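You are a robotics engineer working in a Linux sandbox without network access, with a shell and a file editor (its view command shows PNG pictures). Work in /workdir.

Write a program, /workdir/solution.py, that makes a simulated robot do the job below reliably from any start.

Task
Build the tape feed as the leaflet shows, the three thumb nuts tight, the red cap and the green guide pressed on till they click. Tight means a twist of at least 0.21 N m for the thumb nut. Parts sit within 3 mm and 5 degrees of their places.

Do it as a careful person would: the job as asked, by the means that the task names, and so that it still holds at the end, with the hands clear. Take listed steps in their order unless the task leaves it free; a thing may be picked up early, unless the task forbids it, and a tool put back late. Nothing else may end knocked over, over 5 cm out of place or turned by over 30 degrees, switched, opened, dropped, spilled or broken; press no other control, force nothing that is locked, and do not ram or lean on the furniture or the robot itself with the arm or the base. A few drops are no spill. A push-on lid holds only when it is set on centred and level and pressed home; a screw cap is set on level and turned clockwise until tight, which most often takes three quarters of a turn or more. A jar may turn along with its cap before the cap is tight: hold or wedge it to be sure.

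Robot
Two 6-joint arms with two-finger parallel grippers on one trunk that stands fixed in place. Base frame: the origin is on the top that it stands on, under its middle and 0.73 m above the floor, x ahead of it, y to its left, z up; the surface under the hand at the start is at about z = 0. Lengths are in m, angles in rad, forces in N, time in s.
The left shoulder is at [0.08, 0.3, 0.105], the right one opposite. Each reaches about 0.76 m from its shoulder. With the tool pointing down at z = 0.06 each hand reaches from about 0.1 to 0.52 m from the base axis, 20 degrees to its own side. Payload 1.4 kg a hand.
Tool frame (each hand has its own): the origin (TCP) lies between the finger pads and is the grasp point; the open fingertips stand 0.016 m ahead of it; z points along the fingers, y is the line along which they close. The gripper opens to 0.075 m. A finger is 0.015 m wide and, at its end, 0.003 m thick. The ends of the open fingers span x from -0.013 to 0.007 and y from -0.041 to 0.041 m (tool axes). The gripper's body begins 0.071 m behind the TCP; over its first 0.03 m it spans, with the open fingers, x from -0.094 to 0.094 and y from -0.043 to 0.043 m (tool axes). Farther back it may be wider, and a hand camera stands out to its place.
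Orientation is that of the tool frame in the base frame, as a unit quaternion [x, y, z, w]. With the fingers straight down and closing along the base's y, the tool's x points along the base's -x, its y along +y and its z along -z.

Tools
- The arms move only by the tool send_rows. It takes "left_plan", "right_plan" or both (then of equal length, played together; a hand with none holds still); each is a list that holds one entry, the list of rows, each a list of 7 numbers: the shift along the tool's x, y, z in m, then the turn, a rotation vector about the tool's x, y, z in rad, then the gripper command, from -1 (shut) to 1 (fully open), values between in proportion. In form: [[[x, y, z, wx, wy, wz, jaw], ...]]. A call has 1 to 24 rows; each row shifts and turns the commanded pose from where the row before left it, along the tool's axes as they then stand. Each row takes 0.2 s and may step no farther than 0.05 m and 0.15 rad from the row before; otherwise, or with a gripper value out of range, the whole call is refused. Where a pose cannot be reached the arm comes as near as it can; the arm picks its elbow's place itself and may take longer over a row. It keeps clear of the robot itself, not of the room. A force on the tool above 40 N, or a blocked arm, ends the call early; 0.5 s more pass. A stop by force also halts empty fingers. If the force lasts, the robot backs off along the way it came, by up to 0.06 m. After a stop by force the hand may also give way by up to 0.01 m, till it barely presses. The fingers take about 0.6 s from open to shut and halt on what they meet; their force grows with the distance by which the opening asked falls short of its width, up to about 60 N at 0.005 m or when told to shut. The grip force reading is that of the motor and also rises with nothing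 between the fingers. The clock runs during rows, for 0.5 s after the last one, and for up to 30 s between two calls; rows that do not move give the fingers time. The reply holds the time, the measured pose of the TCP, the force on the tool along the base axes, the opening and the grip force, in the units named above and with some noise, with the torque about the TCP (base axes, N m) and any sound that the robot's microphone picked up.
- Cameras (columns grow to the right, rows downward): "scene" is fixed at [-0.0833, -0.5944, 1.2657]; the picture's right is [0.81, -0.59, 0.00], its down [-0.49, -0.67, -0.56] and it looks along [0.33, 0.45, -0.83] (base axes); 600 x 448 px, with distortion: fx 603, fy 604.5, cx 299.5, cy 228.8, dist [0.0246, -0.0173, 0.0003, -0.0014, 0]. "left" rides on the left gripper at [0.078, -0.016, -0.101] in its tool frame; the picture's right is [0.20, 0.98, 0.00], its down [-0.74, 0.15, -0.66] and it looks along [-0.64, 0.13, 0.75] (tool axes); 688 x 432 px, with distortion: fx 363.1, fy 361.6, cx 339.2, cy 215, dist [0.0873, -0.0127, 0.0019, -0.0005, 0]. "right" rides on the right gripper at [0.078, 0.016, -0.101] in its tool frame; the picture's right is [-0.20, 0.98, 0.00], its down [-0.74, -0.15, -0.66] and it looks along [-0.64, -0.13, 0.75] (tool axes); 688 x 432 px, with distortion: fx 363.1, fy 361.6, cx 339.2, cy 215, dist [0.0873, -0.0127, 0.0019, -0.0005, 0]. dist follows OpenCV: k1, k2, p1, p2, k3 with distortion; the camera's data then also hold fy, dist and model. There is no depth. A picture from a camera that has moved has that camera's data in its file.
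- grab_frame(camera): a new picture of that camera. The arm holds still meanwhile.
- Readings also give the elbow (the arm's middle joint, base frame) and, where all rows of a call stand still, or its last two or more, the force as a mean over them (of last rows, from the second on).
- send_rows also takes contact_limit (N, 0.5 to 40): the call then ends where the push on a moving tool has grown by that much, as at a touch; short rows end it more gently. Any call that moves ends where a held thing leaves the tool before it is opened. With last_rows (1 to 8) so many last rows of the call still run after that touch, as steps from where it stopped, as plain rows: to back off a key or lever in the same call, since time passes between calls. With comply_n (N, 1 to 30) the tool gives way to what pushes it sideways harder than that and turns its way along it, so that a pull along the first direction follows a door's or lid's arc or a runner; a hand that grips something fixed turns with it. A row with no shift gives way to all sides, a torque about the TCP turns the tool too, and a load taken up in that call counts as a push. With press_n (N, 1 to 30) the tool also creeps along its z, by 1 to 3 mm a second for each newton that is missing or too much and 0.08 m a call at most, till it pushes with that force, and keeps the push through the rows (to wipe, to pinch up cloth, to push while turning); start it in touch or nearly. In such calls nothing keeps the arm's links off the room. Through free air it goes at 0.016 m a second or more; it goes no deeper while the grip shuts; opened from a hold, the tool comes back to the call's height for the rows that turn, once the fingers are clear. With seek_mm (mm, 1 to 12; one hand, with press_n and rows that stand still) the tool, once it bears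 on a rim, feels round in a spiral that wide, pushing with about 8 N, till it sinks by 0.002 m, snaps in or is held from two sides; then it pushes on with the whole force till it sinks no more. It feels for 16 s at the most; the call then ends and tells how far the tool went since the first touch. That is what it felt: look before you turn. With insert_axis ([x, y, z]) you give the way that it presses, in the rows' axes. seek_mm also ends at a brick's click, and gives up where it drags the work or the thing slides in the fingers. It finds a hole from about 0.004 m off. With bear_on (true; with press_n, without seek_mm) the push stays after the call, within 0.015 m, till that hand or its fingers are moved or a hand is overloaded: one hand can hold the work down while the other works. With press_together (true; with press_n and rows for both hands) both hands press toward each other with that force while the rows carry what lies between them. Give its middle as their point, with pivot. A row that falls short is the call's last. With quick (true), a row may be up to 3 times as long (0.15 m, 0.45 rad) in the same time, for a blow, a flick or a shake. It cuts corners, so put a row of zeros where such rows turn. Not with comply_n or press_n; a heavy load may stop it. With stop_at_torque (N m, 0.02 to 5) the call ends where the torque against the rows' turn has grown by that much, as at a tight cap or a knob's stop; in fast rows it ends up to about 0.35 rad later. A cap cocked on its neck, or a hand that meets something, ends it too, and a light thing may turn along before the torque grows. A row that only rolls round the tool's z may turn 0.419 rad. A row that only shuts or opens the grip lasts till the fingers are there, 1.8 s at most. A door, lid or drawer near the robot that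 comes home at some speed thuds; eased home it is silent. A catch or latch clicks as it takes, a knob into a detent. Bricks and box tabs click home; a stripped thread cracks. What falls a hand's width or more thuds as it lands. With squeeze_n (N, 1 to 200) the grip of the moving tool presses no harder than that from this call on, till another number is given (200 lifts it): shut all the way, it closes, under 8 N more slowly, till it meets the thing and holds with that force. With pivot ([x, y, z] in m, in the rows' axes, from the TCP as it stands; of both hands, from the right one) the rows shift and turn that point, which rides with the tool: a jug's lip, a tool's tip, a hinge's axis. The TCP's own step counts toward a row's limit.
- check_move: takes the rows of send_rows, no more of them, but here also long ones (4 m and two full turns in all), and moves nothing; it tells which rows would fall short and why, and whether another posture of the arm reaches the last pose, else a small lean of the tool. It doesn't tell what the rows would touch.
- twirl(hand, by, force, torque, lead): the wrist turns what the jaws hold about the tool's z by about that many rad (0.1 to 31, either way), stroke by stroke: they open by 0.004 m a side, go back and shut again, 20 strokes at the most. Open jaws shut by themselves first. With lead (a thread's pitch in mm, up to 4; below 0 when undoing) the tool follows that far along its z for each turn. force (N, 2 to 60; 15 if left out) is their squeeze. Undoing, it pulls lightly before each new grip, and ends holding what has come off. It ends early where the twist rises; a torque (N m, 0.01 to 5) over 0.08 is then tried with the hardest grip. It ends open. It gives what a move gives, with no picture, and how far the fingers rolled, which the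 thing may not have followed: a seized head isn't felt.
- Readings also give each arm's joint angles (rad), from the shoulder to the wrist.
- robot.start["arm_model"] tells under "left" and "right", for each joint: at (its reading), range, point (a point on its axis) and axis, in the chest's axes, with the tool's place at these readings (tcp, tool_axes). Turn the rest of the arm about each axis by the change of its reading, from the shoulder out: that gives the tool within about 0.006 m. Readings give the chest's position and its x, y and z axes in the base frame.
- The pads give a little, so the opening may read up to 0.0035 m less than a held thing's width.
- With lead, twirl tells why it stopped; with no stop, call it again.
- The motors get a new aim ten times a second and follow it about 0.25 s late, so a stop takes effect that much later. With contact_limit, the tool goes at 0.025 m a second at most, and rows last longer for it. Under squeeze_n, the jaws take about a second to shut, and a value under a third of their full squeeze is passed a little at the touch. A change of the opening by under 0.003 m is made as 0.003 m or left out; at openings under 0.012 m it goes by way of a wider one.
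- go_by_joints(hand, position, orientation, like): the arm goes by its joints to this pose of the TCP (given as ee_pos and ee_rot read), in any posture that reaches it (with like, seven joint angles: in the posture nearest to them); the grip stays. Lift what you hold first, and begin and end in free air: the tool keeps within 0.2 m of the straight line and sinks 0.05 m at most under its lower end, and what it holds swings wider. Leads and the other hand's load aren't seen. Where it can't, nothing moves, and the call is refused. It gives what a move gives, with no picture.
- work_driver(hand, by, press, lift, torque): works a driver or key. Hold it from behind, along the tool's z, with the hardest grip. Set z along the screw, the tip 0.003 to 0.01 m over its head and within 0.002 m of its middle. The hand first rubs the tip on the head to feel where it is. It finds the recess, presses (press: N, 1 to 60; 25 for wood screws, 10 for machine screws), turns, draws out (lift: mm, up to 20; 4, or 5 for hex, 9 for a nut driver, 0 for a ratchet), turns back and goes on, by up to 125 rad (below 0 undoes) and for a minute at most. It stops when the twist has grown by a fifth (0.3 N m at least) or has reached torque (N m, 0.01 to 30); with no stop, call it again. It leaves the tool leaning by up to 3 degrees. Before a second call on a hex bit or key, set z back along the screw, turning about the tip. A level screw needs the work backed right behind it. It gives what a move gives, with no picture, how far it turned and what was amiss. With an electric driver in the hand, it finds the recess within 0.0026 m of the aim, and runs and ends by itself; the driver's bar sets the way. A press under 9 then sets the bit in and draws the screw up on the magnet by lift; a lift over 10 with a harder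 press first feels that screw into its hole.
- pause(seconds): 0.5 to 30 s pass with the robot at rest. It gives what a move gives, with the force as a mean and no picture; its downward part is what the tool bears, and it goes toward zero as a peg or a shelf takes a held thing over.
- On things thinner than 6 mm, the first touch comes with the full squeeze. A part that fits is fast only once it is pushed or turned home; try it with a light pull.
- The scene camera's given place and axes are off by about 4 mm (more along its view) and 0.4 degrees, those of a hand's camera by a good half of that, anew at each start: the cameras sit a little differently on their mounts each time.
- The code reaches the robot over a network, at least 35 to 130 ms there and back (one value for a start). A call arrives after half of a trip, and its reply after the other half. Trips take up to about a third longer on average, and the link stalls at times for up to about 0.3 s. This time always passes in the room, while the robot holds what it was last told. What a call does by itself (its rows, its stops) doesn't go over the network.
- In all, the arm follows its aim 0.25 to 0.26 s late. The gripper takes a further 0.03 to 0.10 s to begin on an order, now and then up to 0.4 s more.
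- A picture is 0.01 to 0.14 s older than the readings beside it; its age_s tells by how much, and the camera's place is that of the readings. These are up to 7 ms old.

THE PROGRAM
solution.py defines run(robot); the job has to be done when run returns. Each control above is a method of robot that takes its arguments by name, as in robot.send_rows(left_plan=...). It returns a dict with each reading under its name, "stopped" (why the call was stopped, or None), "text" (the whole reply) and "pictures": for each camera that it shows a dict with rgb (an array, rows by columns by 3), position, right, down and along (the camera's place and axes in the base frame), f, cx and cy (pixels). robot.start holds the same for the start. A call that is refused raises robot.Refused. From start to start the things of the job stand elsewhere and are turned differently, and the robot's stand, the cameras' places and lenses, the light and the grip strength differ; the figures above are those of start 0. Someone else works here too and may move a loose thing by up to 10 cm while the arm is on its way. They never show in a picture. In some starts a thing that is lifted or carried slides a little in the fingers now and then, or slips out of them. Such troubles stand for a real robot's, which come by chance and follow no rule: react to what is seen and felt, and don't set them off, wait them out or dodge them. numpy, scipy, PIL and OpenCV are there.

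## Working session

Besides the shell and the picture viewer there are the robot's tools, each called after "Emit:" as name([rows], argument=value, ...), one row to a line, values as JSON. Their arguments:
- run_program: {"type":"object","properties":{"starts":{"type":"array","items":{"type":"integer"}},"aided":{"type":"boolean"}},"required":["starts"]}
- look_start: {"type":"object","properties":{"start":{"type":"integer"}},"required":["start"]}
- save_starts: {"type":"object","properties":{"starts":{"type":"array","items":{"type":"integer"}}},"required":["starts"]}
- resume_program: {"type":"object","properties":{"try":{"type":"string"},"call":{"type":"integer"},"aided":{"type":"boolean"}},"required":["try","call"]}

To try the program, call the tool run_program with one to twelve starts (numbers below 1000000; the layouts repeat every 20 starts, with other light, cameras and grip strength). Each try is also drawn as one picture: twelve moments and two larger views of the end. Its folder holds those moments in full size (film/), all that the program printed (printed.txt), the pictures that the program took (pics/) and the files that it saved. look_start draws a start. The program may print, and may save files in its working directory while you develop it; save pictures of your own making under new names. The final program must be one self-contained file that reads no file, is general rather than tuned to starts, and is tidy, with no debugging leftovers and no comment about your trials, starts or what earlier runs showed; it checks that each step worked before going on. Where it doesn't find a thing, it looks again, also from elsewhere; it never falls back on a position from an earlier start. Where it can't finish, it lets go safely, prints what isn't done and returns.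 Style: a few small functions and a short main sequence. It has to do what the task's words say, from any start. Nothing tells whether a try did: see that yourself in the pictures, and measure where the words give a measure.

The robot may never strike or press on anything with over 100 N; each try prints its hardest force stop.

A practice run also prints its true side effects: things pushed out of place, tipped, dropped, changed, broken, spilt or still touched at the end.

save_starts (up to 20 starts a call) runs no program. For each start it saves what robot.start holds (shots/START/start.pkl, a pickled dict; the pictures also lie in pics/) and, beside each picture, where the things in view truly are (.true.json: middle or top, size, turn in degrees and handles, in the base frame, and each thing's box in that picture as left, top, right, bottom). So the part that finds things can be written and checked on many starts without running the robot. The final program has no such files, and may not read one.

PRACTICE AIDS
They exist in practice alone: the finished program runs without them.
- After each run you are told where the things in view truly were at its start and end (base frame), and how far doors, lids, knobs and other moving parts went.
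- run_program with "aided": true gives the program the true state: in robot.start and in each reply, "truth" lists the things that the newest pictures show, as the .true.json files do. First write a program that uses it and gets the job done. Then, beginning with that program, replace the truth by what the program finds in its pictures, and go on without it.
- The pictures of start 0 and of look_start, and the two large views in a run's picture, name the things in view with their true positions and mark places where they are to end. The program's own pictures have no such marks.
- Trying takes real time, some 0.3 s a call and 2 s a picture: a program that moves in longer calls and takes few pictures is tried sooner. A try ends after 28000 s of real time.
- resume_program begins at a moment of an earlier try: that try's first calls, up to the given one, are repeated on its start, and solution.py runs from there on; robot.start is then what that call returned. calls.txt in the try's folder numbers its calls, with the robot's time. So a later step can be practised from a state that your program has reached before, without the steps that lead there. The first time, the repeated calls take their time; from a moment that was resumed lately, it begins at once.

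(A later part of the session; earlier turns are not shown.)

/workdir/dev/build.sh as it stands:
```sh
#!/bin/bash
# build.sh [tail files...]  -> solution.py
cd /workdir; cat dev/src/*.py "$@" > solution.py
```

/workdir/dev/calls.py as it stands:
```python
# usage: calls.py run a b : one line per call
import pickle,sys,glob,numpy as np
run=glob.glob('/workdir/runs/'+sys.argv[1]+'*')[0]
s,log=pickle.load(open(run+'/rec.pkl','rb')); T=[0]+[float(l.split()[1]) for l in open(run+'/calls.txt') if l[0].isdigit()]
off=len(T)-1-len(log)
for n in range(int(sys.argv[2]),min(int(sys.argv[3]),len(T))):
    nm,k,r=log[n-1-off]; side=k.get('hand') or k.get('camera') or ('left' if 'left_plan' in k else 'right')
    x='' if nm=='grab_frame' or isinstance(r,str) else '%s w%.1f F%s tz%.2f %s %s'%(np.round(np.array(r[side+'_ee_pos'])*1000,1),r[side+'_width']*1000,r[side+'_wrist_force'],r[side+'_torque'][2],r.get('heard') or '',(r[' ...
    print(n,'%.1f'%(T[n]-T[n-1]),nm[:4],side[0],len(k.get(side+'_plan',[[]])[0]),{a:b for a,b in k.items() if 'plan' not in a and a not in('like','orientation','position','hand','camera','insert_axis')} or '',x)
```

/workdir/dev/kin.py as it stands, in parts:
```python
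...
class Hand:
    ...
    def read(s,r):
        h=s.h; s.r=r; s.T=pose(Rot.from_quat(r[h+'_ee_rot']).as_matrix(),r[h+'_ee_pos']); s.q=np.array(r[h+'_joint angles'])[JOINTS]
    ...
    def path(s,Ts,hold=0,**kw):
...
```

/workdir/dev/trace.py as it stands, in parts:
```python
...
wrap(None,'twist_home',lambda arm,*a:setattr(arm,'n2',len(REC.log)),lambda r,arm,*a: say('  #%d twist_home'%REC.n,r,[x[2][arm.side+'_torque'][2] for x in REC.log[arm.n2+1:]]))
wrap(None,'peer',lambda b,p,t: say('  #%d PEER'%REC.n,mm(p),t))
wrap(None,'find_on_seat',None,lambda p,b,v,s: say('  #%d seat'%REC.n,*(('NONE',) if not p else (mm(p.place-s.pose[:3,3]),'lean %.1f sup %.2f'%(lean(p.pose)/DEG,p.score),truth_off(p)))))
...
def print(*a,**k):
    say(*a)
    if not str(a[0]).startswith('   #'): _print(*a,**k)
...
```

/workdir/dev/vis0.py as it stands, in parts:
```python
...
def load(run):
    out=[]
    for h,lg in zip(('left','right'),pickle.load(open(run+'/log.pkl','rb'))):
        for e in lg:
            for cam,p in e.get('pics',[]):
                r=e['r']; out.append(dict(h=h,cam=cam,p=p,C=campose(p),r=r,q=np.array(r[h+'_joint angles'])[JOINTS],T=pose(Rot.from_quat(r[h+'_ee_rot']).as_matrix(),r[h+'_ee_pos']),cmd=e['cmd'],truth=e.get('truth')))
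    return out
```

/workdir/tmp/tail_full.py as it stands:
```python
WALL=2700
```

```bash
cd /workdir; grep -h "gripped" runs/024_*/log.txt | sed 's/.*hold-nominal//; s/[][]//g' | python3 -c "
import sys,numpy as np
a=np.loadtxt(sys.stdin); np.set_printoptions(precision=1,suppress=True); print(len(a),a.mean(0),a.std(0)); print(np.percentile(a,[0,2,10,50,90,98,100],axis=0))"; sed -n 228,246p runs/024_start70/log.txt | cut -c1-150; sed -n 57,68p runs/024_start70/log.txt | cut -c1-150; cd dev; python3 calls.py 024_start70 460 467 | cut -c1-110
```

```text
151 [ 0.1 -0.2 -0.6] [0.5 1.  1.9]
[[-2.5 -6.5 -6.1]
 [-1.  -2.7 -4.2]
 [-0.2 -1.  -2.8]
 [ 0.  -0.1 -0.6]
 [ 0.8  0.5  1.3]
 [ 1.5  1.1  4.7]
 [ 1.7  2.6  6.2]]
#452 t878 wall1448 thumb nut cost 3.9 right at [ 163. -184.] yaw 16 lean 15 lift 0.0 op 45 sl 0.42 | at [-170. -240.] yaw 120 lean 15 lift 0.0 op 36 s
  #458 align [-0.8 -0.2 -0.9  0.3 -2.2 -0.2] sup 0.60 len 140
  #461 align [-0.2  0.  -0.2 -0.  -0.5 -0.1] sup 0.42 len 144
  close: moved [ 0.8  0.1 -0.1] score 0.87 lift 0.0 op 45 est-true [ 1.6 -0.4 -0.2] tilt 0/0
     settle x2 [-0.5 -0.4  1.5] bias [ 1.1 -3.6  5.9 -4.5 -0.4 -0.2]
  #465 gripped: w 27.5 hold-nominal [1.5 0.4 4.7]
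   #466 send_rows {'stopped': 'stopped in row 6 (right hand): the held thing left the tool; the commanded pose is now the measured one'}
Trying anew: stopped in row 6 (right hand): the held thing left the tool; the commanded pose is now the measured one.
Trying anew: the thumb nut is not in the fingers.
  #469 PEER [ 159.4 -183.4    0. ] 20
  #472 align [0. 0. 0. 0. 0. 0.] sup 0.00 len 188
  #472 PEER [ 100. -150.    0.] 20
  #475 align [0.1 0.1 0.1 1.  1.2 0. ] sup 0.79 len 416
  #475 PEER [ 100. -300.    0.] 20
  #478 align [-0.8  0.4 -0.6 -0.8 -2.5  0.2] sup 1.00 len 172
  #478 PEER [100.  -0.   0.] 20
  #484 align [ 0.4  0.5 -0.1  0.5  1.7 -1.5] sup 0.94 len 866
#484 t944 wall1522 thumb nut cost 0.9 left at [  0. 108.] yaw -120 lean 8 lift 0.0 op 45 sl 0.32 | at [  0. 108.] yaw -120 lean 7 lift 0.0 op 45 sl 0.
  #487 align [-0.1 -0.2 -0.2 -0.1 -0.3  1.2] sup 0.81 len 1888
#109 t215 wall335 platter cost 0.1 left at [-34. 279.] yaw 59 lean 1 lift 0.0 op 32 sl 0.53 | at [  0. 108.] yaw 75 lean 0 lift 0.0 op 23 sl 0.44  
  #112 align [ 0.1  0.6 -0.3 -2.1 -1.5 -1.5] sup 1.00 len 104
Trying anew: the platter does not lie as expected.
#112 t220 wall344 platter cost 0.5 left at [ 40. 261.] yaw -45 lean 0 lift 0.0 op 32 sl 0.46 | at [  0. 108.] yaw -75 lean 0 lift 0.0 op 23 sl 0.44  
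  #115 align [ 0.1 -0.5  0.1 -0.1  2.6  1. ] sup 0.71 len 1047
Trying anew: the platter does not lie as expected.
#115 t228 wall352 platter cost 0.6 left at [ 57. 257.] yaw -90 lean 7 lift 0.0 op 32 sl 0.34 | at [  0. 108.] yaw -120 lean 7 lift 0.0 op 23 sl 0.32  
  #118 align [1.  0.1 0.3 0.5 0.1 1.2] sup 0.79 len 518
  close: moved [-0.4 -0.8 -0. ] score 0.91 lift 0.0 op 32 est-true [ 0.4  0.2 -0.8] tilt 0/0
     settle x1 [-0.  -1.1  0.2] bias [-1.4  0.7 -0.3 -0.1  0.4 -1.4]
  #121 gripped: w 14.6 hold-nominal [-0.   0.3  0.1]
  #125 align [ 0.9 -0.2 -0.3 -1.7  0.2  0.2] sup 0.96 len 424
460 2.7 send r 8  [487.3 -20.6  85. ] w44.8 F[3.5, 2.3, 0.9] tz0.02  
461 0.1 grab r 0  
462 2.9 send r 9  [494.1 -20.7  71.8] w44.8 F[2.6, 1.5, 0.8] tz0.01  
463 2.4 send r 9  [494.2 -22.3  76.3] w44.8 F[-1.9, -0.9, -0.9] tz0.03  
464 1.8 send r 6  [492.6 -21.4  35.1] w44.8 F[4.8, 3.4, 0.9] tz0.01  
465 1.2 send r 2 {'squeeze_n': 55} [493.6 -21.6  35. ] w27.5 F[0.0, 0.2, 0.2] tz-0.02  
466 1.6 send r 6  [493.1 -22.   66.6] w0.0 F[-3.3, -2.1, -1.2] tz0.02  stopped in row 6 (right hand): the held
```

```bash
cd /workdir
dev/build.sh dev/dbg.py dev/trace.py tmp/tail_full.py; python3 -m pyflakes solution.py 2>/dev/null | head; python3 -c "import ast;ast.parse(open('solution.py').read())"; grep -n "\.read\b\|told_mount" dev/src/*.py
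```

```text
(no output)
```

Emit:
run_program(starts=[60,61,72,73,75,76,77,79], aided=true)

```text
start 60: the program crashed; ended at 43 s after 30 calls; force stops 0; side effects: none; picture: runs/025_start60/film.png
truly, at the start (base frame, m): brake ring middle [0.475, 0.297, 0.014], turned -73.0 degrees; reel platter middle [0.32, 0.415, 0.019], turned -90.0 degrees; small tape reel middle [0.362, 0.579, 0.019], turned -178.0 degrees; reel cover middle [0.465, 0.415, 0.024], turned -90.0 degrees; brass spacer middle [0.446, -0.04, 0.014], turned 127.0 degrees; guide roller middle [0.481, -0.354, 0.014], turned -169.0 degrees; brass spacer middle [0.488, 0.249, 0.014], turned -165.0 degrees; brass spacer middle [0.435, 0.115, 0.014], turned 95.0 degrees; guide roller middle [0.252, -0.081, 0.022], turned -139.0 degrees; pillar sleeve middle [0.224, -0.153, 0.007], turned -90.0 degrees; pillar sleeve middle [0.473, -0.116, 0.034], turned -153.0 degrees; roller bridge middle [0.42, -0.17, 0.029], turned -90.0 degrees; thumb nut middle [0.445, 0.055, 0.016], turned 163.0 degrees; thumb nut middle [0.496, 0.103, 0.016], turned 152.0 degrees; thumb nut middle [0.484, 0.515, 0.016], turned -12.0 degrees; oil cap middle [0.325, -0.286, 0.017], turned 46.0 degrees
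truly, at the end (base frame, m): brake ring middle [0.475, 0.297, 0.014], turned -73.0 degrees; reel platter middle [0.32, 0.415, 0.019], turned -90.0 degrees; small tape reel middle [0.362, 0.579, 0.019], turned -178.0 degrees; reel cover middle [0.465, 0.415, 0.024], turned -90.0 degrees; brass spacer middle [0.446, -0.04, 0.014], turned 127.0 degrees; guide roller middle [0.481, -0.354, 0.014], turned -169.0 degrees; brass spacer middle [0.488, 0.249, 0.014], turned -165.0 degrees; rubber roller middle [0.363, -0.145, 0.022], turned 94.0 degrees; brass spacer middle [0.435, 0.115, 0.014], turned 95.0 degrees; guide roller middle [0.252, -0.081, 0.022], turned -139.0 degrees; pillar sleeve middle [0.224, -0.153, 0.007], turned -90.0 degrees; pillar sleeve middle [0.473, -0.116, 0.034], turned -153.0 degrees; roller bridge middle [0.42, -0.17, 0.029], turned -90.0 degrees; thumb nut middle [0.445, 0.055, 0.016], turned 163.0 degrees; thumb nut middle [0.496, 0.103, 0.016], turned 152.0 degrees; thumb nut middle [0.484, 0.515, 0.016], turned -12.0 degrees
Traceback (most recent call last):
  File "solution.py", line 1647, in run
    else: _run(robot)
          ~~~~^^^^^^^
  File "solution.py", line 1526, in run
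    peer(bench, np.array(PINS["middle pin"]) * (MM, MM, 0), 20, [arm])
    ~~~~^^^^^^^^^^^^^^^^^^^^^^^^^^^^^^^^^^^^^^^^^^^^^^^^^^^^^^^^^^^^^^
  File "solution.py", line 1586, in g
    if before: before(*a,**k)
               ~~~~~~^^^^^^^^
TypeError: <lambda>() takes 3 positional arguments but 4 were given

start 61: the program crashed; ended at 47 s after 30 calls; force stops 0; side effects: none; picture: runs/025_start61/film.png
truly, at the start (base frame, m): brake ring middle [0.448, 0.3, 0.014], turned 87.0 degrees; reel platter middle [0.313, 0.409, 0.019], turned -166.0 degrees; small tape reel middle [0.375, 0.619, 0.018], turned 55.0 degrees; reel cover middle [0.465, 0.415, 0.024], turned -90.0 degrees; brass spacer middle [0.51, -0.04, 0.014], turned 155.0 degrees; guide roller middle [0.3, -0.223, 0.022], turned -7.0 degrees; brass spacer middle [0.487, 0.25, 0.014], turned -27.0 degrees; rubber roller middle [0.31, -0.082, 0.022], turned -19.0 degrees; brass spacer middle [0.462, -0.04, 0.014], turned 122.0 degrees; guide roller middle [0.269, -0.146, 0.022], turned 19.0 degrees; pillar sleeve middle [0.495, -0.11, 0.034], turned -90.0 degrees; pillar sleeve middle [0.495, -0.17, 0.034], turned -90.0 degrees; roller bridge middle [0.42, -0.17, 0.029], turned -90.0 degrees; thumb nut middle [0.465, 0.03, 0.016], turned -90.0 degrees; thumb nut middle [0.506, 0.168, 0.016], turned -9.0 degrees; thumb nut middle [0.523, 0.52, 0.016], turned -159.0 degrees
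truly, at the end (base frame, m): brake ring middle [0.448, 0.3, 0.014], turned 87.0 degrees; reel platter middle [0.313, 0.409, 0.019], turned -166.0 degrees; reel cover middle [0.465, 0.415, 0.024], turned -90.0 degrees; brass spacer middle [0.51, -0.04, 0.014], turned 155.0 degrees; guide roller middle [0.3, -0.223, 0.022], turned -7.0 degrees; brass spacer middle [0.487, 0.25, 0.014], turned -27.0 degrees; rubber roller middle [0.31, -0.082, 0.022], turned -19.0 degrees; brass spacer middle [0.462, -0.04, 0.014], turned 122.0 degrees; guide roller middle [0.269, -0.146, 0.022], turned 19.0 degrees; pillar sleeve middle [0.495, -0.11, 0.034], turned -90.0 degrees; pillar sleeve middle [0.495, -0.17, 0.034], turned -90.0 degrees; roller bridge middle [0.42, -0.17, 0.029], turned -90.0 degrees; thumb nut middle [0.465, 0.03, 0.016], turned -90.0 degrees; thumb nut middle [0.506, 0.168, 0.016], turned -9.0 degrees; thumb nut middle [0.523, 0.52, 0.016], turned -159.0 degrees; tape guide middle [0.44, -0.292, 0.018], turned 77.0 degrees
Traceback (most recent call last):
  File "solution.py", line 1647, in run
    else: _run(robot)
          ~~~~^^^^^^^
  File "solution.py", line 1526, in run
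    peer(bench, np.array(PINS["middle pin"]) * (MM, MM, 0), 20, [arm])
    ~~~~^^^^^^^^^^^^^^^^^^^^^^^^^^^^^^^^^^^^^^^^^^^^^^^^^^^^^^^^^^^^^^
  File "solution.py", line 1586, in g
    if before: before(*a,**k)
               ~~~~~~^^^^^^^^
TypeError: <lambda>() takes 3 positional arguments but 4 were given

start 72: the program crashed; ended at 46 s after 30 calls; force stops 0; side effects: none; picture: runs/025_start72/film.png
truly, at the start (base frame, m): reel platter middle [0.254, 0.356, 0.019], turned -96.0 degrees; small tape reel middle [0.395, 0.497, 0.019], turned -108.0 degrees; reel cover middle [0.415, 0.365, 0.024], turned -90.0 degrees; brass spacer middle [0.406, 0.026, 0.014], turned -27.0 degrees; guide roller middle [0.366, -0.349, 0.022], turned -29.0 degrees; brass spacer middle [0.434, -0.016, 0.014], turned 112.0 degrees; rubber roller middle [0.225, -0.222, 0.022], turned -100.0 degrees; brass spacer middle [0.423, 0.269, 0.014], turned 178.0 degrees; guide roller middle [0.281, -0.148, 0.022], turned 129.0 degrees; pillar sleeve middle [0.231, -0.171, 0.028], turned -149.0 degrees; pillar sleeve middle [0.457, -0.131, 0.034], turned 65.0 degrees; roller bridge middle [0.37, -0.22, 0.029], turned -90.0 degrees; thumb nut middle [0.39, -0.032, 0.016], turned -160.0 degrees; thumb nut middle [0.382, -0.092, 0.016], turned 64.0 degrees; thumb nut middle [0.207, 0.477, 0.016], turned 119.0 degrees; oil cap middle [0.442, -0.331, 0.017], turned -141.0 degrees
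truly, at the end (base frame, m): brake ring middle [0.412, 0.078, 0.014], turned -61.0 degrees; reel platter middle [0.254, 0.356, 0.019], turned -96.0 degrees; small tape reel middle [0.395, 0.497, 0.019], turned -108.0 degrees; reel cover middle [0.415, 0.365, 0.024], turned -90.0 degrees; brass spacer middle [0.406, 0.026, 0.014], turned -27.0 degrees; guide roller middle [0.366, -0.349, 0.022], turned -29.0 degrees; brass spacer middle [0.434, -0.016, 0.014], turned 112.0 degrees; rubber roller middle [0.225, -0.222, 0.022], turned -100.0 degrees; brass spacer middle [0.423, 0.269, 0.014], turned 178.0 degrees; guide roller middle [0.281, -0.148, 0.022], turned 129.0 degrees; pillar sleeve middle [0.231, -0.171, 0.028], turned -149.0 degrees; pillar sleeve middle [0.457, -0.131, 0.034], turned 65.0 degrees; roller bridge middle [0.37, -0.22, 0.029], turned -90.0 degrees; thumb nut middle [0.39, -0.032, 0.016], turned -160.0 degrees; thumb nut middle [0.382, -0.092, 0.016], turned 64.0 degrees; thumb nut middle [0.207, 0.477, 0.016], turned 119.0 degrees
Traceback (most recent call last):
  File "solution.py", line 1647, in run
    else: _run(robot)
          ~~~~^^^^^^^
  File "solution.py", line 1526, in run
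    peer(bench, np.array(PINS["middle pin"]) * (MM, MM, 0), 20, [arm])
    ~~~~^^^^^^^^^^^^^^^^^^^^^^^^^^^^^^^^^^^^^^^^^^^^^^^^^^^^^^^^^^^^^^
  File "solution.py", line 1586, in g
    if before: before(*a,**k)
               ~~~~~~^^^^^^^^
TypeError: <lambda>() takes 3 positional arguments but 4 were given

start 73: the program crashed; ended at 46 s after 30 calls; force stops 0; side effects: none; picture: runs/025_start73/film.png
truly, at the start (base frame, m): brake ring middle [0.454, 0.274, 0.014], turned -177.0 degrees; reel platter middle [0.32, 0.365, 0.019], turned -90.0 degrees; small tape reel middle [0.464, 0.502, 0.019], turned 79.0 degrees; reel cover middle [0.465, 0.365, 0.024], turned -90.0 degrees; brass spacer middle [0.482, -0.033, 0.014], turned 129.0 degrees; guide roller middle [0.287, -0.363, 0.022], turned 171.0 degrees; brass spacer middle [0.511, 0.183, 0.014], turned 165.0 degrees; rubber roller middle [0.238, -0.149, 0.018], turned 100.0 degrees; brass spacer middle [0.503, 0.05, 0.014], turned 28.0 degrees; guide roller middle [0.332, -0.234, 0.022], turned 35.0 degrees; pillar sleeve middle [0.258, -0.24, 0.028], turned 149.0 degrees; pillar sleeve middle [0.47, -0.182, 0.034], turned 116.0 degrees; roller bridge middle [0.42, -0.22, 0.029], turned -90.0 degrees; thumb nut middle [0.314, -0.12, 0.016], turned -16.0 degrees; thumb nut middle [0.489, 0.118, 0.016], turned 43.0 degrees; thumb nut middle [0.297, 0.56, 0.016], turned 126.0 degrees
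truly, at the end (base frame, m): brake ring middle [0.454, 0.274, 0.014], turned -177.0 degrees; reel platter middle [0.32, 0.365, 0.019], turned -90.0 degrees; small tape reel middle [0.464, 0.502, 0.019], turned 79.0 degrees; reel cover middle [0.465, 0.365, 0.024], turned -90.0 degrees; brass spacer middle [0.482, -0.033, 0.014], turned 129.0 degrees; guide roller middle [0.287, -0.363, 0.022], turned 171.0 degrees; brass spacer middle [0.511, 0.183, 0.014], turned 165.0 degrees; rubber roller middle [0.238, -0.149, 0.018], turned 100.0 degrees; brass spacer middle [0.503, 0.05, 0.014], turned 28.0 degrees; guide roller middle [0.332, -0.234, 0.022], turned 35.0 degrees; pillar sleeve middle [0.258, -0.24, 0.028], turned 149.0 degrees; pillar sleeve middle [0.47, -0.182, 0.034], turned 116.0 degrees; roller bridge middle [0.42, -0.22, 0.029], turned -90.0 degrees; thumb nut middle [0.314, -0.12, 0.016], turned -16.0 degrees; thumb nut middle [0.489, 0.118, 0.016], turned 43.0 degrees; thumb nut middle [0.297, 0.56, 0.016], turned 126.0 degrees
Traceback (most recent call last):
  File "solution.py", line 1647, in run
    else: _run(robot)
          ~~~~^^^^^^^
  File "solution.py", line 1526, in run
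    peer(bench, np.array(PINS["middle pin"]) * (MM, MM, 0), 20, [arm])
    ~~~~^^^^^^^^^^^^^^^^^^^^^^^^^^^^^^^^^^^^^^^^^^^^^^^^^^^^^^^^^^^^^^
  File "solution.py", line 1586, in g
    if before: before(*a,**k)
               ~~~~~~^^^^^^^^
TypeError: <lambda>() takes 3 positional arguments but 4 were given

start 75: the program crashed; ended at 45 s after 30 calls; force stops 0; side effects: none; picture: runs/025_start75/film.png
truly, at the start (base frame, m): brake ring middle [0.465, 0.275, 0.014], turned -90.0 degrees; reel platter middle [0.253, 0.44, 0.019], turned 114.0 degrees; small tape reel middle [0.453, 0.555, 0.019], turned -176.0 degrees; reel cover middle [0.465, 0.415, 0.024], turned -90.0 degrees; brass spacer middle [0.444, 0.147, 0.014], turned -85.0 degrees; guide roller middle [0.458, -0.309, 0.022], turned -121.0 degrees; brass spacer middle [0.49, 0.143, 0.014], turned 86.0 degrees; rubber roller middle [0.26, -0.121, 0.022], turned -134.0 degrees; brass spacer middle [0.466, 0.228, 0.014], turned -70.0 degrees; guide roller middle [0.335, -0.165, 0.022], turned -90.0 degrees; pillar sleeve middle [0.353, -0.103, 0.028], turned -162.0 degrees; pillar sleeve middle [0.219, -0.169, 0.007], turned -84.0 degrees; roller bridge middle [0.42, -0.17, 0.029], turned -90.0 degrees; thumb nut middle [0.445, 0.052, 0.016], turned 103.0 degrees; thumb nut middle [0.507, 0.182, 0.016], turned -11.0 degrees; oil cap middle [0.376, -0.3, 0.017], turned -37.0 degrees
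truly, at the end (base frame, m): brake ring middle [0.465, 0.275, 0.014], turned -90.0 degrees; reel platter middle [0.253, 0.44, 0.019], turned 114.0 degrees; small tape reel middle [0.453, 0.555, 0.019], turned -176.0 degrees; reel cover middle [0.465, 0.415, 0.024], turned -90.0 degrees; brass spacer middle [0.444, 0.147, 0.014], turned -85.0 degrees; guide roller middle [0.458, -0.309, 0.022], turned -121.0 degrees; brass spacer middle [0.49, 0.143, 0.014], turned 86.0 degrees; rubber roller middle [0.26, -0.121, 0.022], turned -134.0 degrees; brass spacer middle [0.466, 0.228, 0.014], turned -70.0 degrees; guide roller middle [0.335, -0.165, 0.022], turned -90.0 degrees; pillar sleeve middle [0.353, -0.103, 0.028], turned -162.0 degrees; pillar sleeve middle [0.219, -0.169, 0.007], turned -84.0 degrees; roller bridge middle [0.42, -0.17, 0.029], turned -90.0 degrees; thumb nut middle [0.445, 0.052, 0.016], turned 103.0 degrees; thumb nut middle [0.507, 0.182, 0.016], turned -11.0 degrees; thumb nut middle [0.372, 0.645, 0.007], turned -60.0 degrees
Traceback (most recent call last):
  File "solution.py", line 1647, in run
    else: _run(robot)
          ~~~~^^^^^^^
  File "solution.py", line 1526, in run
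    peer(bench, np.array(PINS["middle pin"]) * (MM, MM, 0), 20, [arm])
    ~~~~^^^^^^^^^^^^^^^^^^^^^^^^^^^^^^^^^^^^^^^^^^^^^^^^^^^^^^^^^^^^^^
  File "solution.py", line 1586, in g
    if before: before(*a,**k)
               ~~~~~~^^^^^^^^
TypeError: <lambda>() takes 3 positional arguments but 4 were given

start 76: the program crashed; ended at 46 s after 30 calls; force stops 0; side effects: none; picture: runs/025_start76/film.png
truly, at the start (base frame, m): brake ring middle [0.458, 0.056, 0.014], turned 162.0 degrees; reel platter middle [0.29, 0.321, 0.019], turned -178.0 degrees; small tape reel middle [0.428, 0.45, 0.019], turned 83.0 degrees; reel cover middle [0.465, 0.315, 0.024], turned -90.0 degrees; brass spacer middle [0.507, 0.202, 0.014], turned -35.0 degrees; brass spacer middle [0.478, -0.031, 0.014], turned -51.0 degrees; rubber roller middle [0.237, -0.154, 0.018], turned 174.0 degrees; brass spacer middle [0.455, 0.239, 0.014], turned -64.0 degrees; guide roller middle [0.287, -0.216, 0.022], turned -159.0 degrees; pillar sleeve middle [0.464, -0.248, 0.034], turned 168.0 degrees; pillar sleeve middle [0.251, -0.276, 0.028], turned -173.0 degrees; roller bridge middle [0.42, -0.27, 0.029], turned -90.0 degrees; thumb nut middle [0.412, -0.166, 0.016], turned -103.0 degrees; thumb nut middle [0.472, -0.109, 0.016], turned 69.0 degrees; thumb nut middle [0.33, 0.463, 0.016], turned 66.0 degrees; oil cap middle [0.511, -0.184, 0.023], turned -45.0 degrees
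truly, at the end (base frame, m): brake ring middle [0.458, 0.056, 0.014], turned 162.0 degrees; reel platter middle [0.29, 0.321, 0.019], turned -178.0 degrees; small tape reel middle [0.428, 0.45, 0.019], turned 83.0 degrees; reel cover middle [0.465, 0.315, 0.024], turned -90.0 degrees; brass spacer middle [0.507, 0.202, 0.014], turned -35.0 degrees; guide roller middle [0.273, -0.451, 0.014], turned -176.0 degrees; brass spacer middle [0.478, -0.031, 0.014], turned -51.0 degrees; rubber roller middle [0.237, -0.154, 0.018], turned 174.0 degrees; brass spacer middle [0.455, 0.239, 0.014], turned -64.0 degrees; guide roller middle [0.287, -0.216, 0.022], turned -159.0 degrees; pillar sleeve middle [0.464, -0.248, 0.034], turned 168.0 degrees; pillar sleeve middle [0.251, -0.276, 0.028], turned -173.0 degrees; roller bridge middle [0.42, -0.27, 0.029], turned -90.0 degrees; thumb nut middle [0.412, -0.166, 0.016], turned -103.0 degrees; thumb nut middle [0.472, -0.109, 0.016], turned 69.0 degrees; thumb nut middle [0.33, 0.463, 0.016], turned 66.0 degrees
Traceback (most recent call last):
  File "solution.py", line 1647, in run
    else: _run(robot)
          ~~~~^^^^^^^
  File "solution.py", line 1526, in run
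    peer(bench, np.array(PINS["middle pin"]) * (MM, MM, 0), 20, [arm])
    ~~~~^^^^^^^^^^^^^^^^^^^^^^^^^^^^^^^^^^^^^^^^^^^^^^^^^^^^^^^^^^^^^^
  File "solution.py", line 1586, in g
    if before: before(*a,**k)
               ~~~~~~^^^^^^^^
TypeError: <lambda>() takes 3 positional arguments but 4 were given

start 77: the program crashed; ended at 47 s after 30 calls; force stops 0; side effects: none; picture: runs/025_start77/film.png
truly, at the start (base frame, m): brake ring middle [0.46, 0.264, 0.014], turned -136.0 degrees; reel platter middle [0.264, 0.418, 0.019], turned -40.0 degrees; small tape reel middle [0.468, 0.51, 0.019], turned -97.0 degrees; reel cover middle [0.465, 0.365, 0.024], turned -90.0 degrees; brass spacer middle [0.452, 0.136, 0.014], turned -36.0 degrees; guide roller middle [0.361, -0.27, 0.022], turned 56.0 degrees; brass spacer middle [0.509, 0.135, 0.014], turned 14.0 degrees; rubber roller middle [0.289, -0.141, 0.022], turned -17.0 degrees; brass spacer middle [0.489, 0.022, 0.014], turned 5.0 degrees; guide roller middle [0.351, -0.182, 0.022], turned 99.0 degrees; pillar sleeve middle [0.477, -0.13, 0.034], turned -12.0 degrees; pillar sleeve middle [0.235, -0.133, 0.019], turned -22.0 degrees; roller bridge middle [0.42, -0.22, 0.029], turned -90.0 degrees; thumb nut middle [0.369, -0.125, 0.016], turned -179.0 degrees; thumb nut middle [0.436, 0.03, 0.016], turned 111.0 degrees; thumb nut middle [0.379, 0.509, 0.016], turned 131.0 degrees
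truly, at the end (base frame, m): brake ring middle [0.46, 0.264, 0.014], turned -136.0 degrees; reel platter middle [0.264, 0.418, 0.019], turned -40.0 degrees; small tape reel middle [0.468, 0.51, 0.019], turned -97.0 degrees; reel cover middle [0.465, 0.365, 0.024], turned -90.0 degrees; brass spacer middle [0.452, 0.136, 0.014], turned -36.0 degrees; guide roller middle [0.361, -0.27, 0.022], turned 56.0 degrees; brass spacer middle [0.509, 0.135, 0.014], turned 14.0 degrees; rubber roller middle [0.289, -0.141, 0.022], turned -17.0 degrees; brass spacer middle [0.489, 0.022, 0.014], turned 5.0 degrees; guide roller middle [0.351, -0.182, 0.022], turned 99.0 degrees; pillar sleeve middle [0.477, -0.13, 0.034], turned -12.0 degrees; pillar sleeve middle [0.235, -0.133, 0.019], turned -22.0 degrees; roller bridge middle [0.42, -0.22, 0.029], turned -90.0 degrees; thumb nut middle [0.369, -0.125, 0.016], turned -179.0 degrees; thumb nut middle [0.436, 0.03, 0.016], turned 111.0 degrees; thumb nut middle [0.379, 0.509, 0.016], turned 131.0 degrees
Traceback (most recent call last):
  File "solution.py", line 1647, in run
    else: _run(robot)
          ~~~~^^^^^^^
  File "solution.py", line 1526, in run
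    peer(bench, np.array(PINS["middle pin"]) * (MM, MM, 0), 20, [arm])
    ~~~~^^^^^^^^^^^^^^^^^^^^^^^^^^^^^^^^^^^^^^^^^^^^^^^^^^^^^^^^^^^^^^
  File "solution.py", line 1586, in g
    if before: before(*a,**k)
               ~~~~~~^^^^^^^^
TypeError: <lambda>() takes 3 positional arguments but 4 were given

start 79: the program crashed; ended at 44 s after 30 calls; force stops 0; side effects: none; picture: runs/025_start79/film.png
truly, at the start (base frame, m): brake ring middle [0.49, 0.296, 0.014], turned 60.0 degrees; reel platter middle [0.273, 0.432, 0.019], turned 86.0 degrees; small tape reel middle [0.358, 0.626, 0.017], turned -104.0 degrees; reel cover middle [0.465, 0.415, 0.024], turned -90.0 degrees; brass spacer middle [0.503, 0.178, 0.014], turned -162.0 degrees; guide roller middle [0.341, -0.281, 0.022], turned 23.0 degrees; brass spacer middle [0.511, 0.002, 0.014], turned 103.0 degrees; rubber roller middle [0.318, -0.113, 0.022], turned 136.0 degrees; brass spacer middle [0.454, -0.023, 0.014], turned -4.0 degrees; pillar sleeve middle [0.375, -0.117, 0.028], turned 38.0 degrees; pillar sleeve middle [0.375, -0.192, 0.028], turned -174.0 degrees; roller bridge middle [0.42, -0.17, 0.029], turned -90.0 degrees; thumb nut middle [0.434, 0.046, 0.016], turned -26.0 degrees; thumb nut middle [0.47, -0.065, 0.016], turned 72.0 degrees; thumb nut middle [0.495, 0.541, 0.016], turned 176.0 degrees; oil cap middle [0.468, -0.262, 0.023], turned -74.0 degrees
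truly, at the end (base frame, m): brake ring middle [0.49, 0.296, 0.014], turned 60.0 degrees; reel platter middle [0.273, 0.432, 0.019], turned 86.0 degrees; small tape reel middle [0.358, 0.626, 0.017], turned -104.0 degrees; reel cover middle [0.465, 0.415, 0.024], turned -90.0 degrees; guide roller middle [0.341, -0.281, 0.022], turned 23.0 degrees; brass spacer middle [0.511, 0.002, 0.014], turned 103.0 degrees; rubber roller middle [0.318, -0.113, 0.022], turned 136.0 degrees; brass spacer middle [0.454, -0.023, 0.014], turned -4.0 degrees; guide roller middle [0.271, -0.173, 0.022], turned 129.0 degrees; pillar sleeve middle [0.375, -0.117, 0.028], turned 38.0 degrees; pillar sleeve middle [0.375, -0.192, 0.028], turned -174.0 degrees; roller bridge middle [0.42, -0.17, 0.029], turned -90.0 degrees; thumb nut middle [0.434, 0.046, 0.016], turned -26.0 degrees; thumb nut middle [0.47, -0.065, 0.016], turned 72.0 degrees; thumb nut middle [0.495, 0.541, 0.016], turned 176.0 degrees; oil cap middle [0.468, -0.262, 0.023], turned -74.0 degrees
Traceback (most recent call last):
  File "solution.py", line 1647, in run
    else: _run(robot)
          ~~~~^^^^^^^
  File "solution.py", line 1526, in run
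    peer(bench, np.array(PINS["middle pin"]) * (MM, MM, 0), 20, [arm])
    ~~~~^^^^^^^^^^^^^^^^^^^^^^^^^^^^^^^^^^^^^^^^^^^^^^^^^^^^^^^^^^^^^^
  File "solution.py", line 1586, in g
    if before: before(*a,**k)
               ~~~~~~^^^^^^^^
TypeError: <lambda>() takes 3 positional arguments but 4 were given
```

```bash
cd /workdir/dev; export OMP_NUM_THREADS=1 OPENBLAS_NUM_THREADS=1; sed -i "s/wrap(None,'peer',lambda b,p,t: say/wrap(None,'peer',lambda b,p,t,*a: say/" trace.py; cat > smoke.py <<'E'
# runs /workdir/solution.py against a recorded run's replies (no physics): catches Python errors
import sys,os,runpy,glob,pickle,json,numpy as np,cv2,tempfile
from scipy.spatial.transform import Rotation
run=glob.glob('/workdir/runs/'+(sys.argv[1] if len(sys.argv)>1 else '025_start60')+'*')[0]; N=int(sys.argv[2]) if len(sys.argv)>2 else 70
start,log=pickle.load(open(run+'/rec.pkl','rb'))
def pic(cam,meta):
    for x in sorted(glob.glob(f'{run}/pics/*_{cam}.png')):
        if np.allclose(json.load(open(x[:-3]+'json'))['position'],meta['position'],atol=1e-9): return dict(meta,rgb=cv2.imread(x)[...,::-1].copy())
class Done(BaseException): pass
class R:
    class Refused(Exception): pass
    def __init__(s): s.start=start; s.n=0; s.last=start; s.pics={}
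    def __getattr__(s,name):
        def call(**kw):
            s.n+=1
            if s.n>N: raise Done()
            if s.n<=len(log) and log[s.n-1][0]==name and s.n<=30:
                r=log[s.n-1][2]
                if name=='grab_frame': r=dict(r,pictures={c:pic(c,m) for c,m in r['pictures'].items()}); s.pics.update(r['pictures'])
                else: s.last=r
                return r
            if name=='grab_frame': return dict(pictures=s.pics)
            r=dict(s.last,stopped=None)
            for h in('left','right'):
                for row in kw.get(h+'_plan',[[]])[0]:
                    Q=Rotation.from_quat(r[h+'_ee_rot']); r[h+'_ee_pos']=list(r[h+'_ee_pos']+Q.apply(row[:3])); r[h+'_ee_rot']=list((Q*Rotation.from_rotvec(row[3:6])).as_quat())
            s.last=r; return r
        return call
os.chdir(tempfile.mkdtemp())
try: runpy.run_path('/workdir/solution.py')['run'](R())
except Done: print('smoke ok')
if os.path.exists('log.txt'): print(open('log.txt').read()[:600])
E
cd ..; dev/build.sh dev/dbg.py dev/trace.py tmp/tail_full.py; time python3 dev/smoke.py
```

```text
Trying anew: the spacer does not lie as expected.
smoke ok
  #30 PEER [-11. -48.   0.] 20
  #34 align [-0.5  0.8 -0.3 -0.5 -0.8 -0. ] sup 0.04 len 1309
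  #34 PEER [-11. -48.   0.] 20
  #41 align [-0.4  0.5 -0.1  1.   0.1  0.5] sup 0.04 len 1893
#41 t43 wall27 spacer cost 0.2 left at [100. -29.] yaw -105 lean 0 lift 0.0 op 34 sl 0.34 | at [ 11. -13.] yaw -45 lean 0 lift 0.0 op 25 sl 0.42  
  #44 align [ -0.8  -0.9  -0.3  12.7 -15.8   4.3] sup 0.12 len 1687
Trying anew: the spacer does not lie as expected.
  #44 PEER [100.2 -28.8  14.2] 0
  #47 align [-1.1 -0.8 -0.4  1.4 -0.8  0.5] sup 0.04 len 1571
  #47 PEER [100.  -0.   0.] 0
  #50 align [-1.   0.8 -
real	1m19.022s
user	1m18.235s
sys	0m0.296s
```

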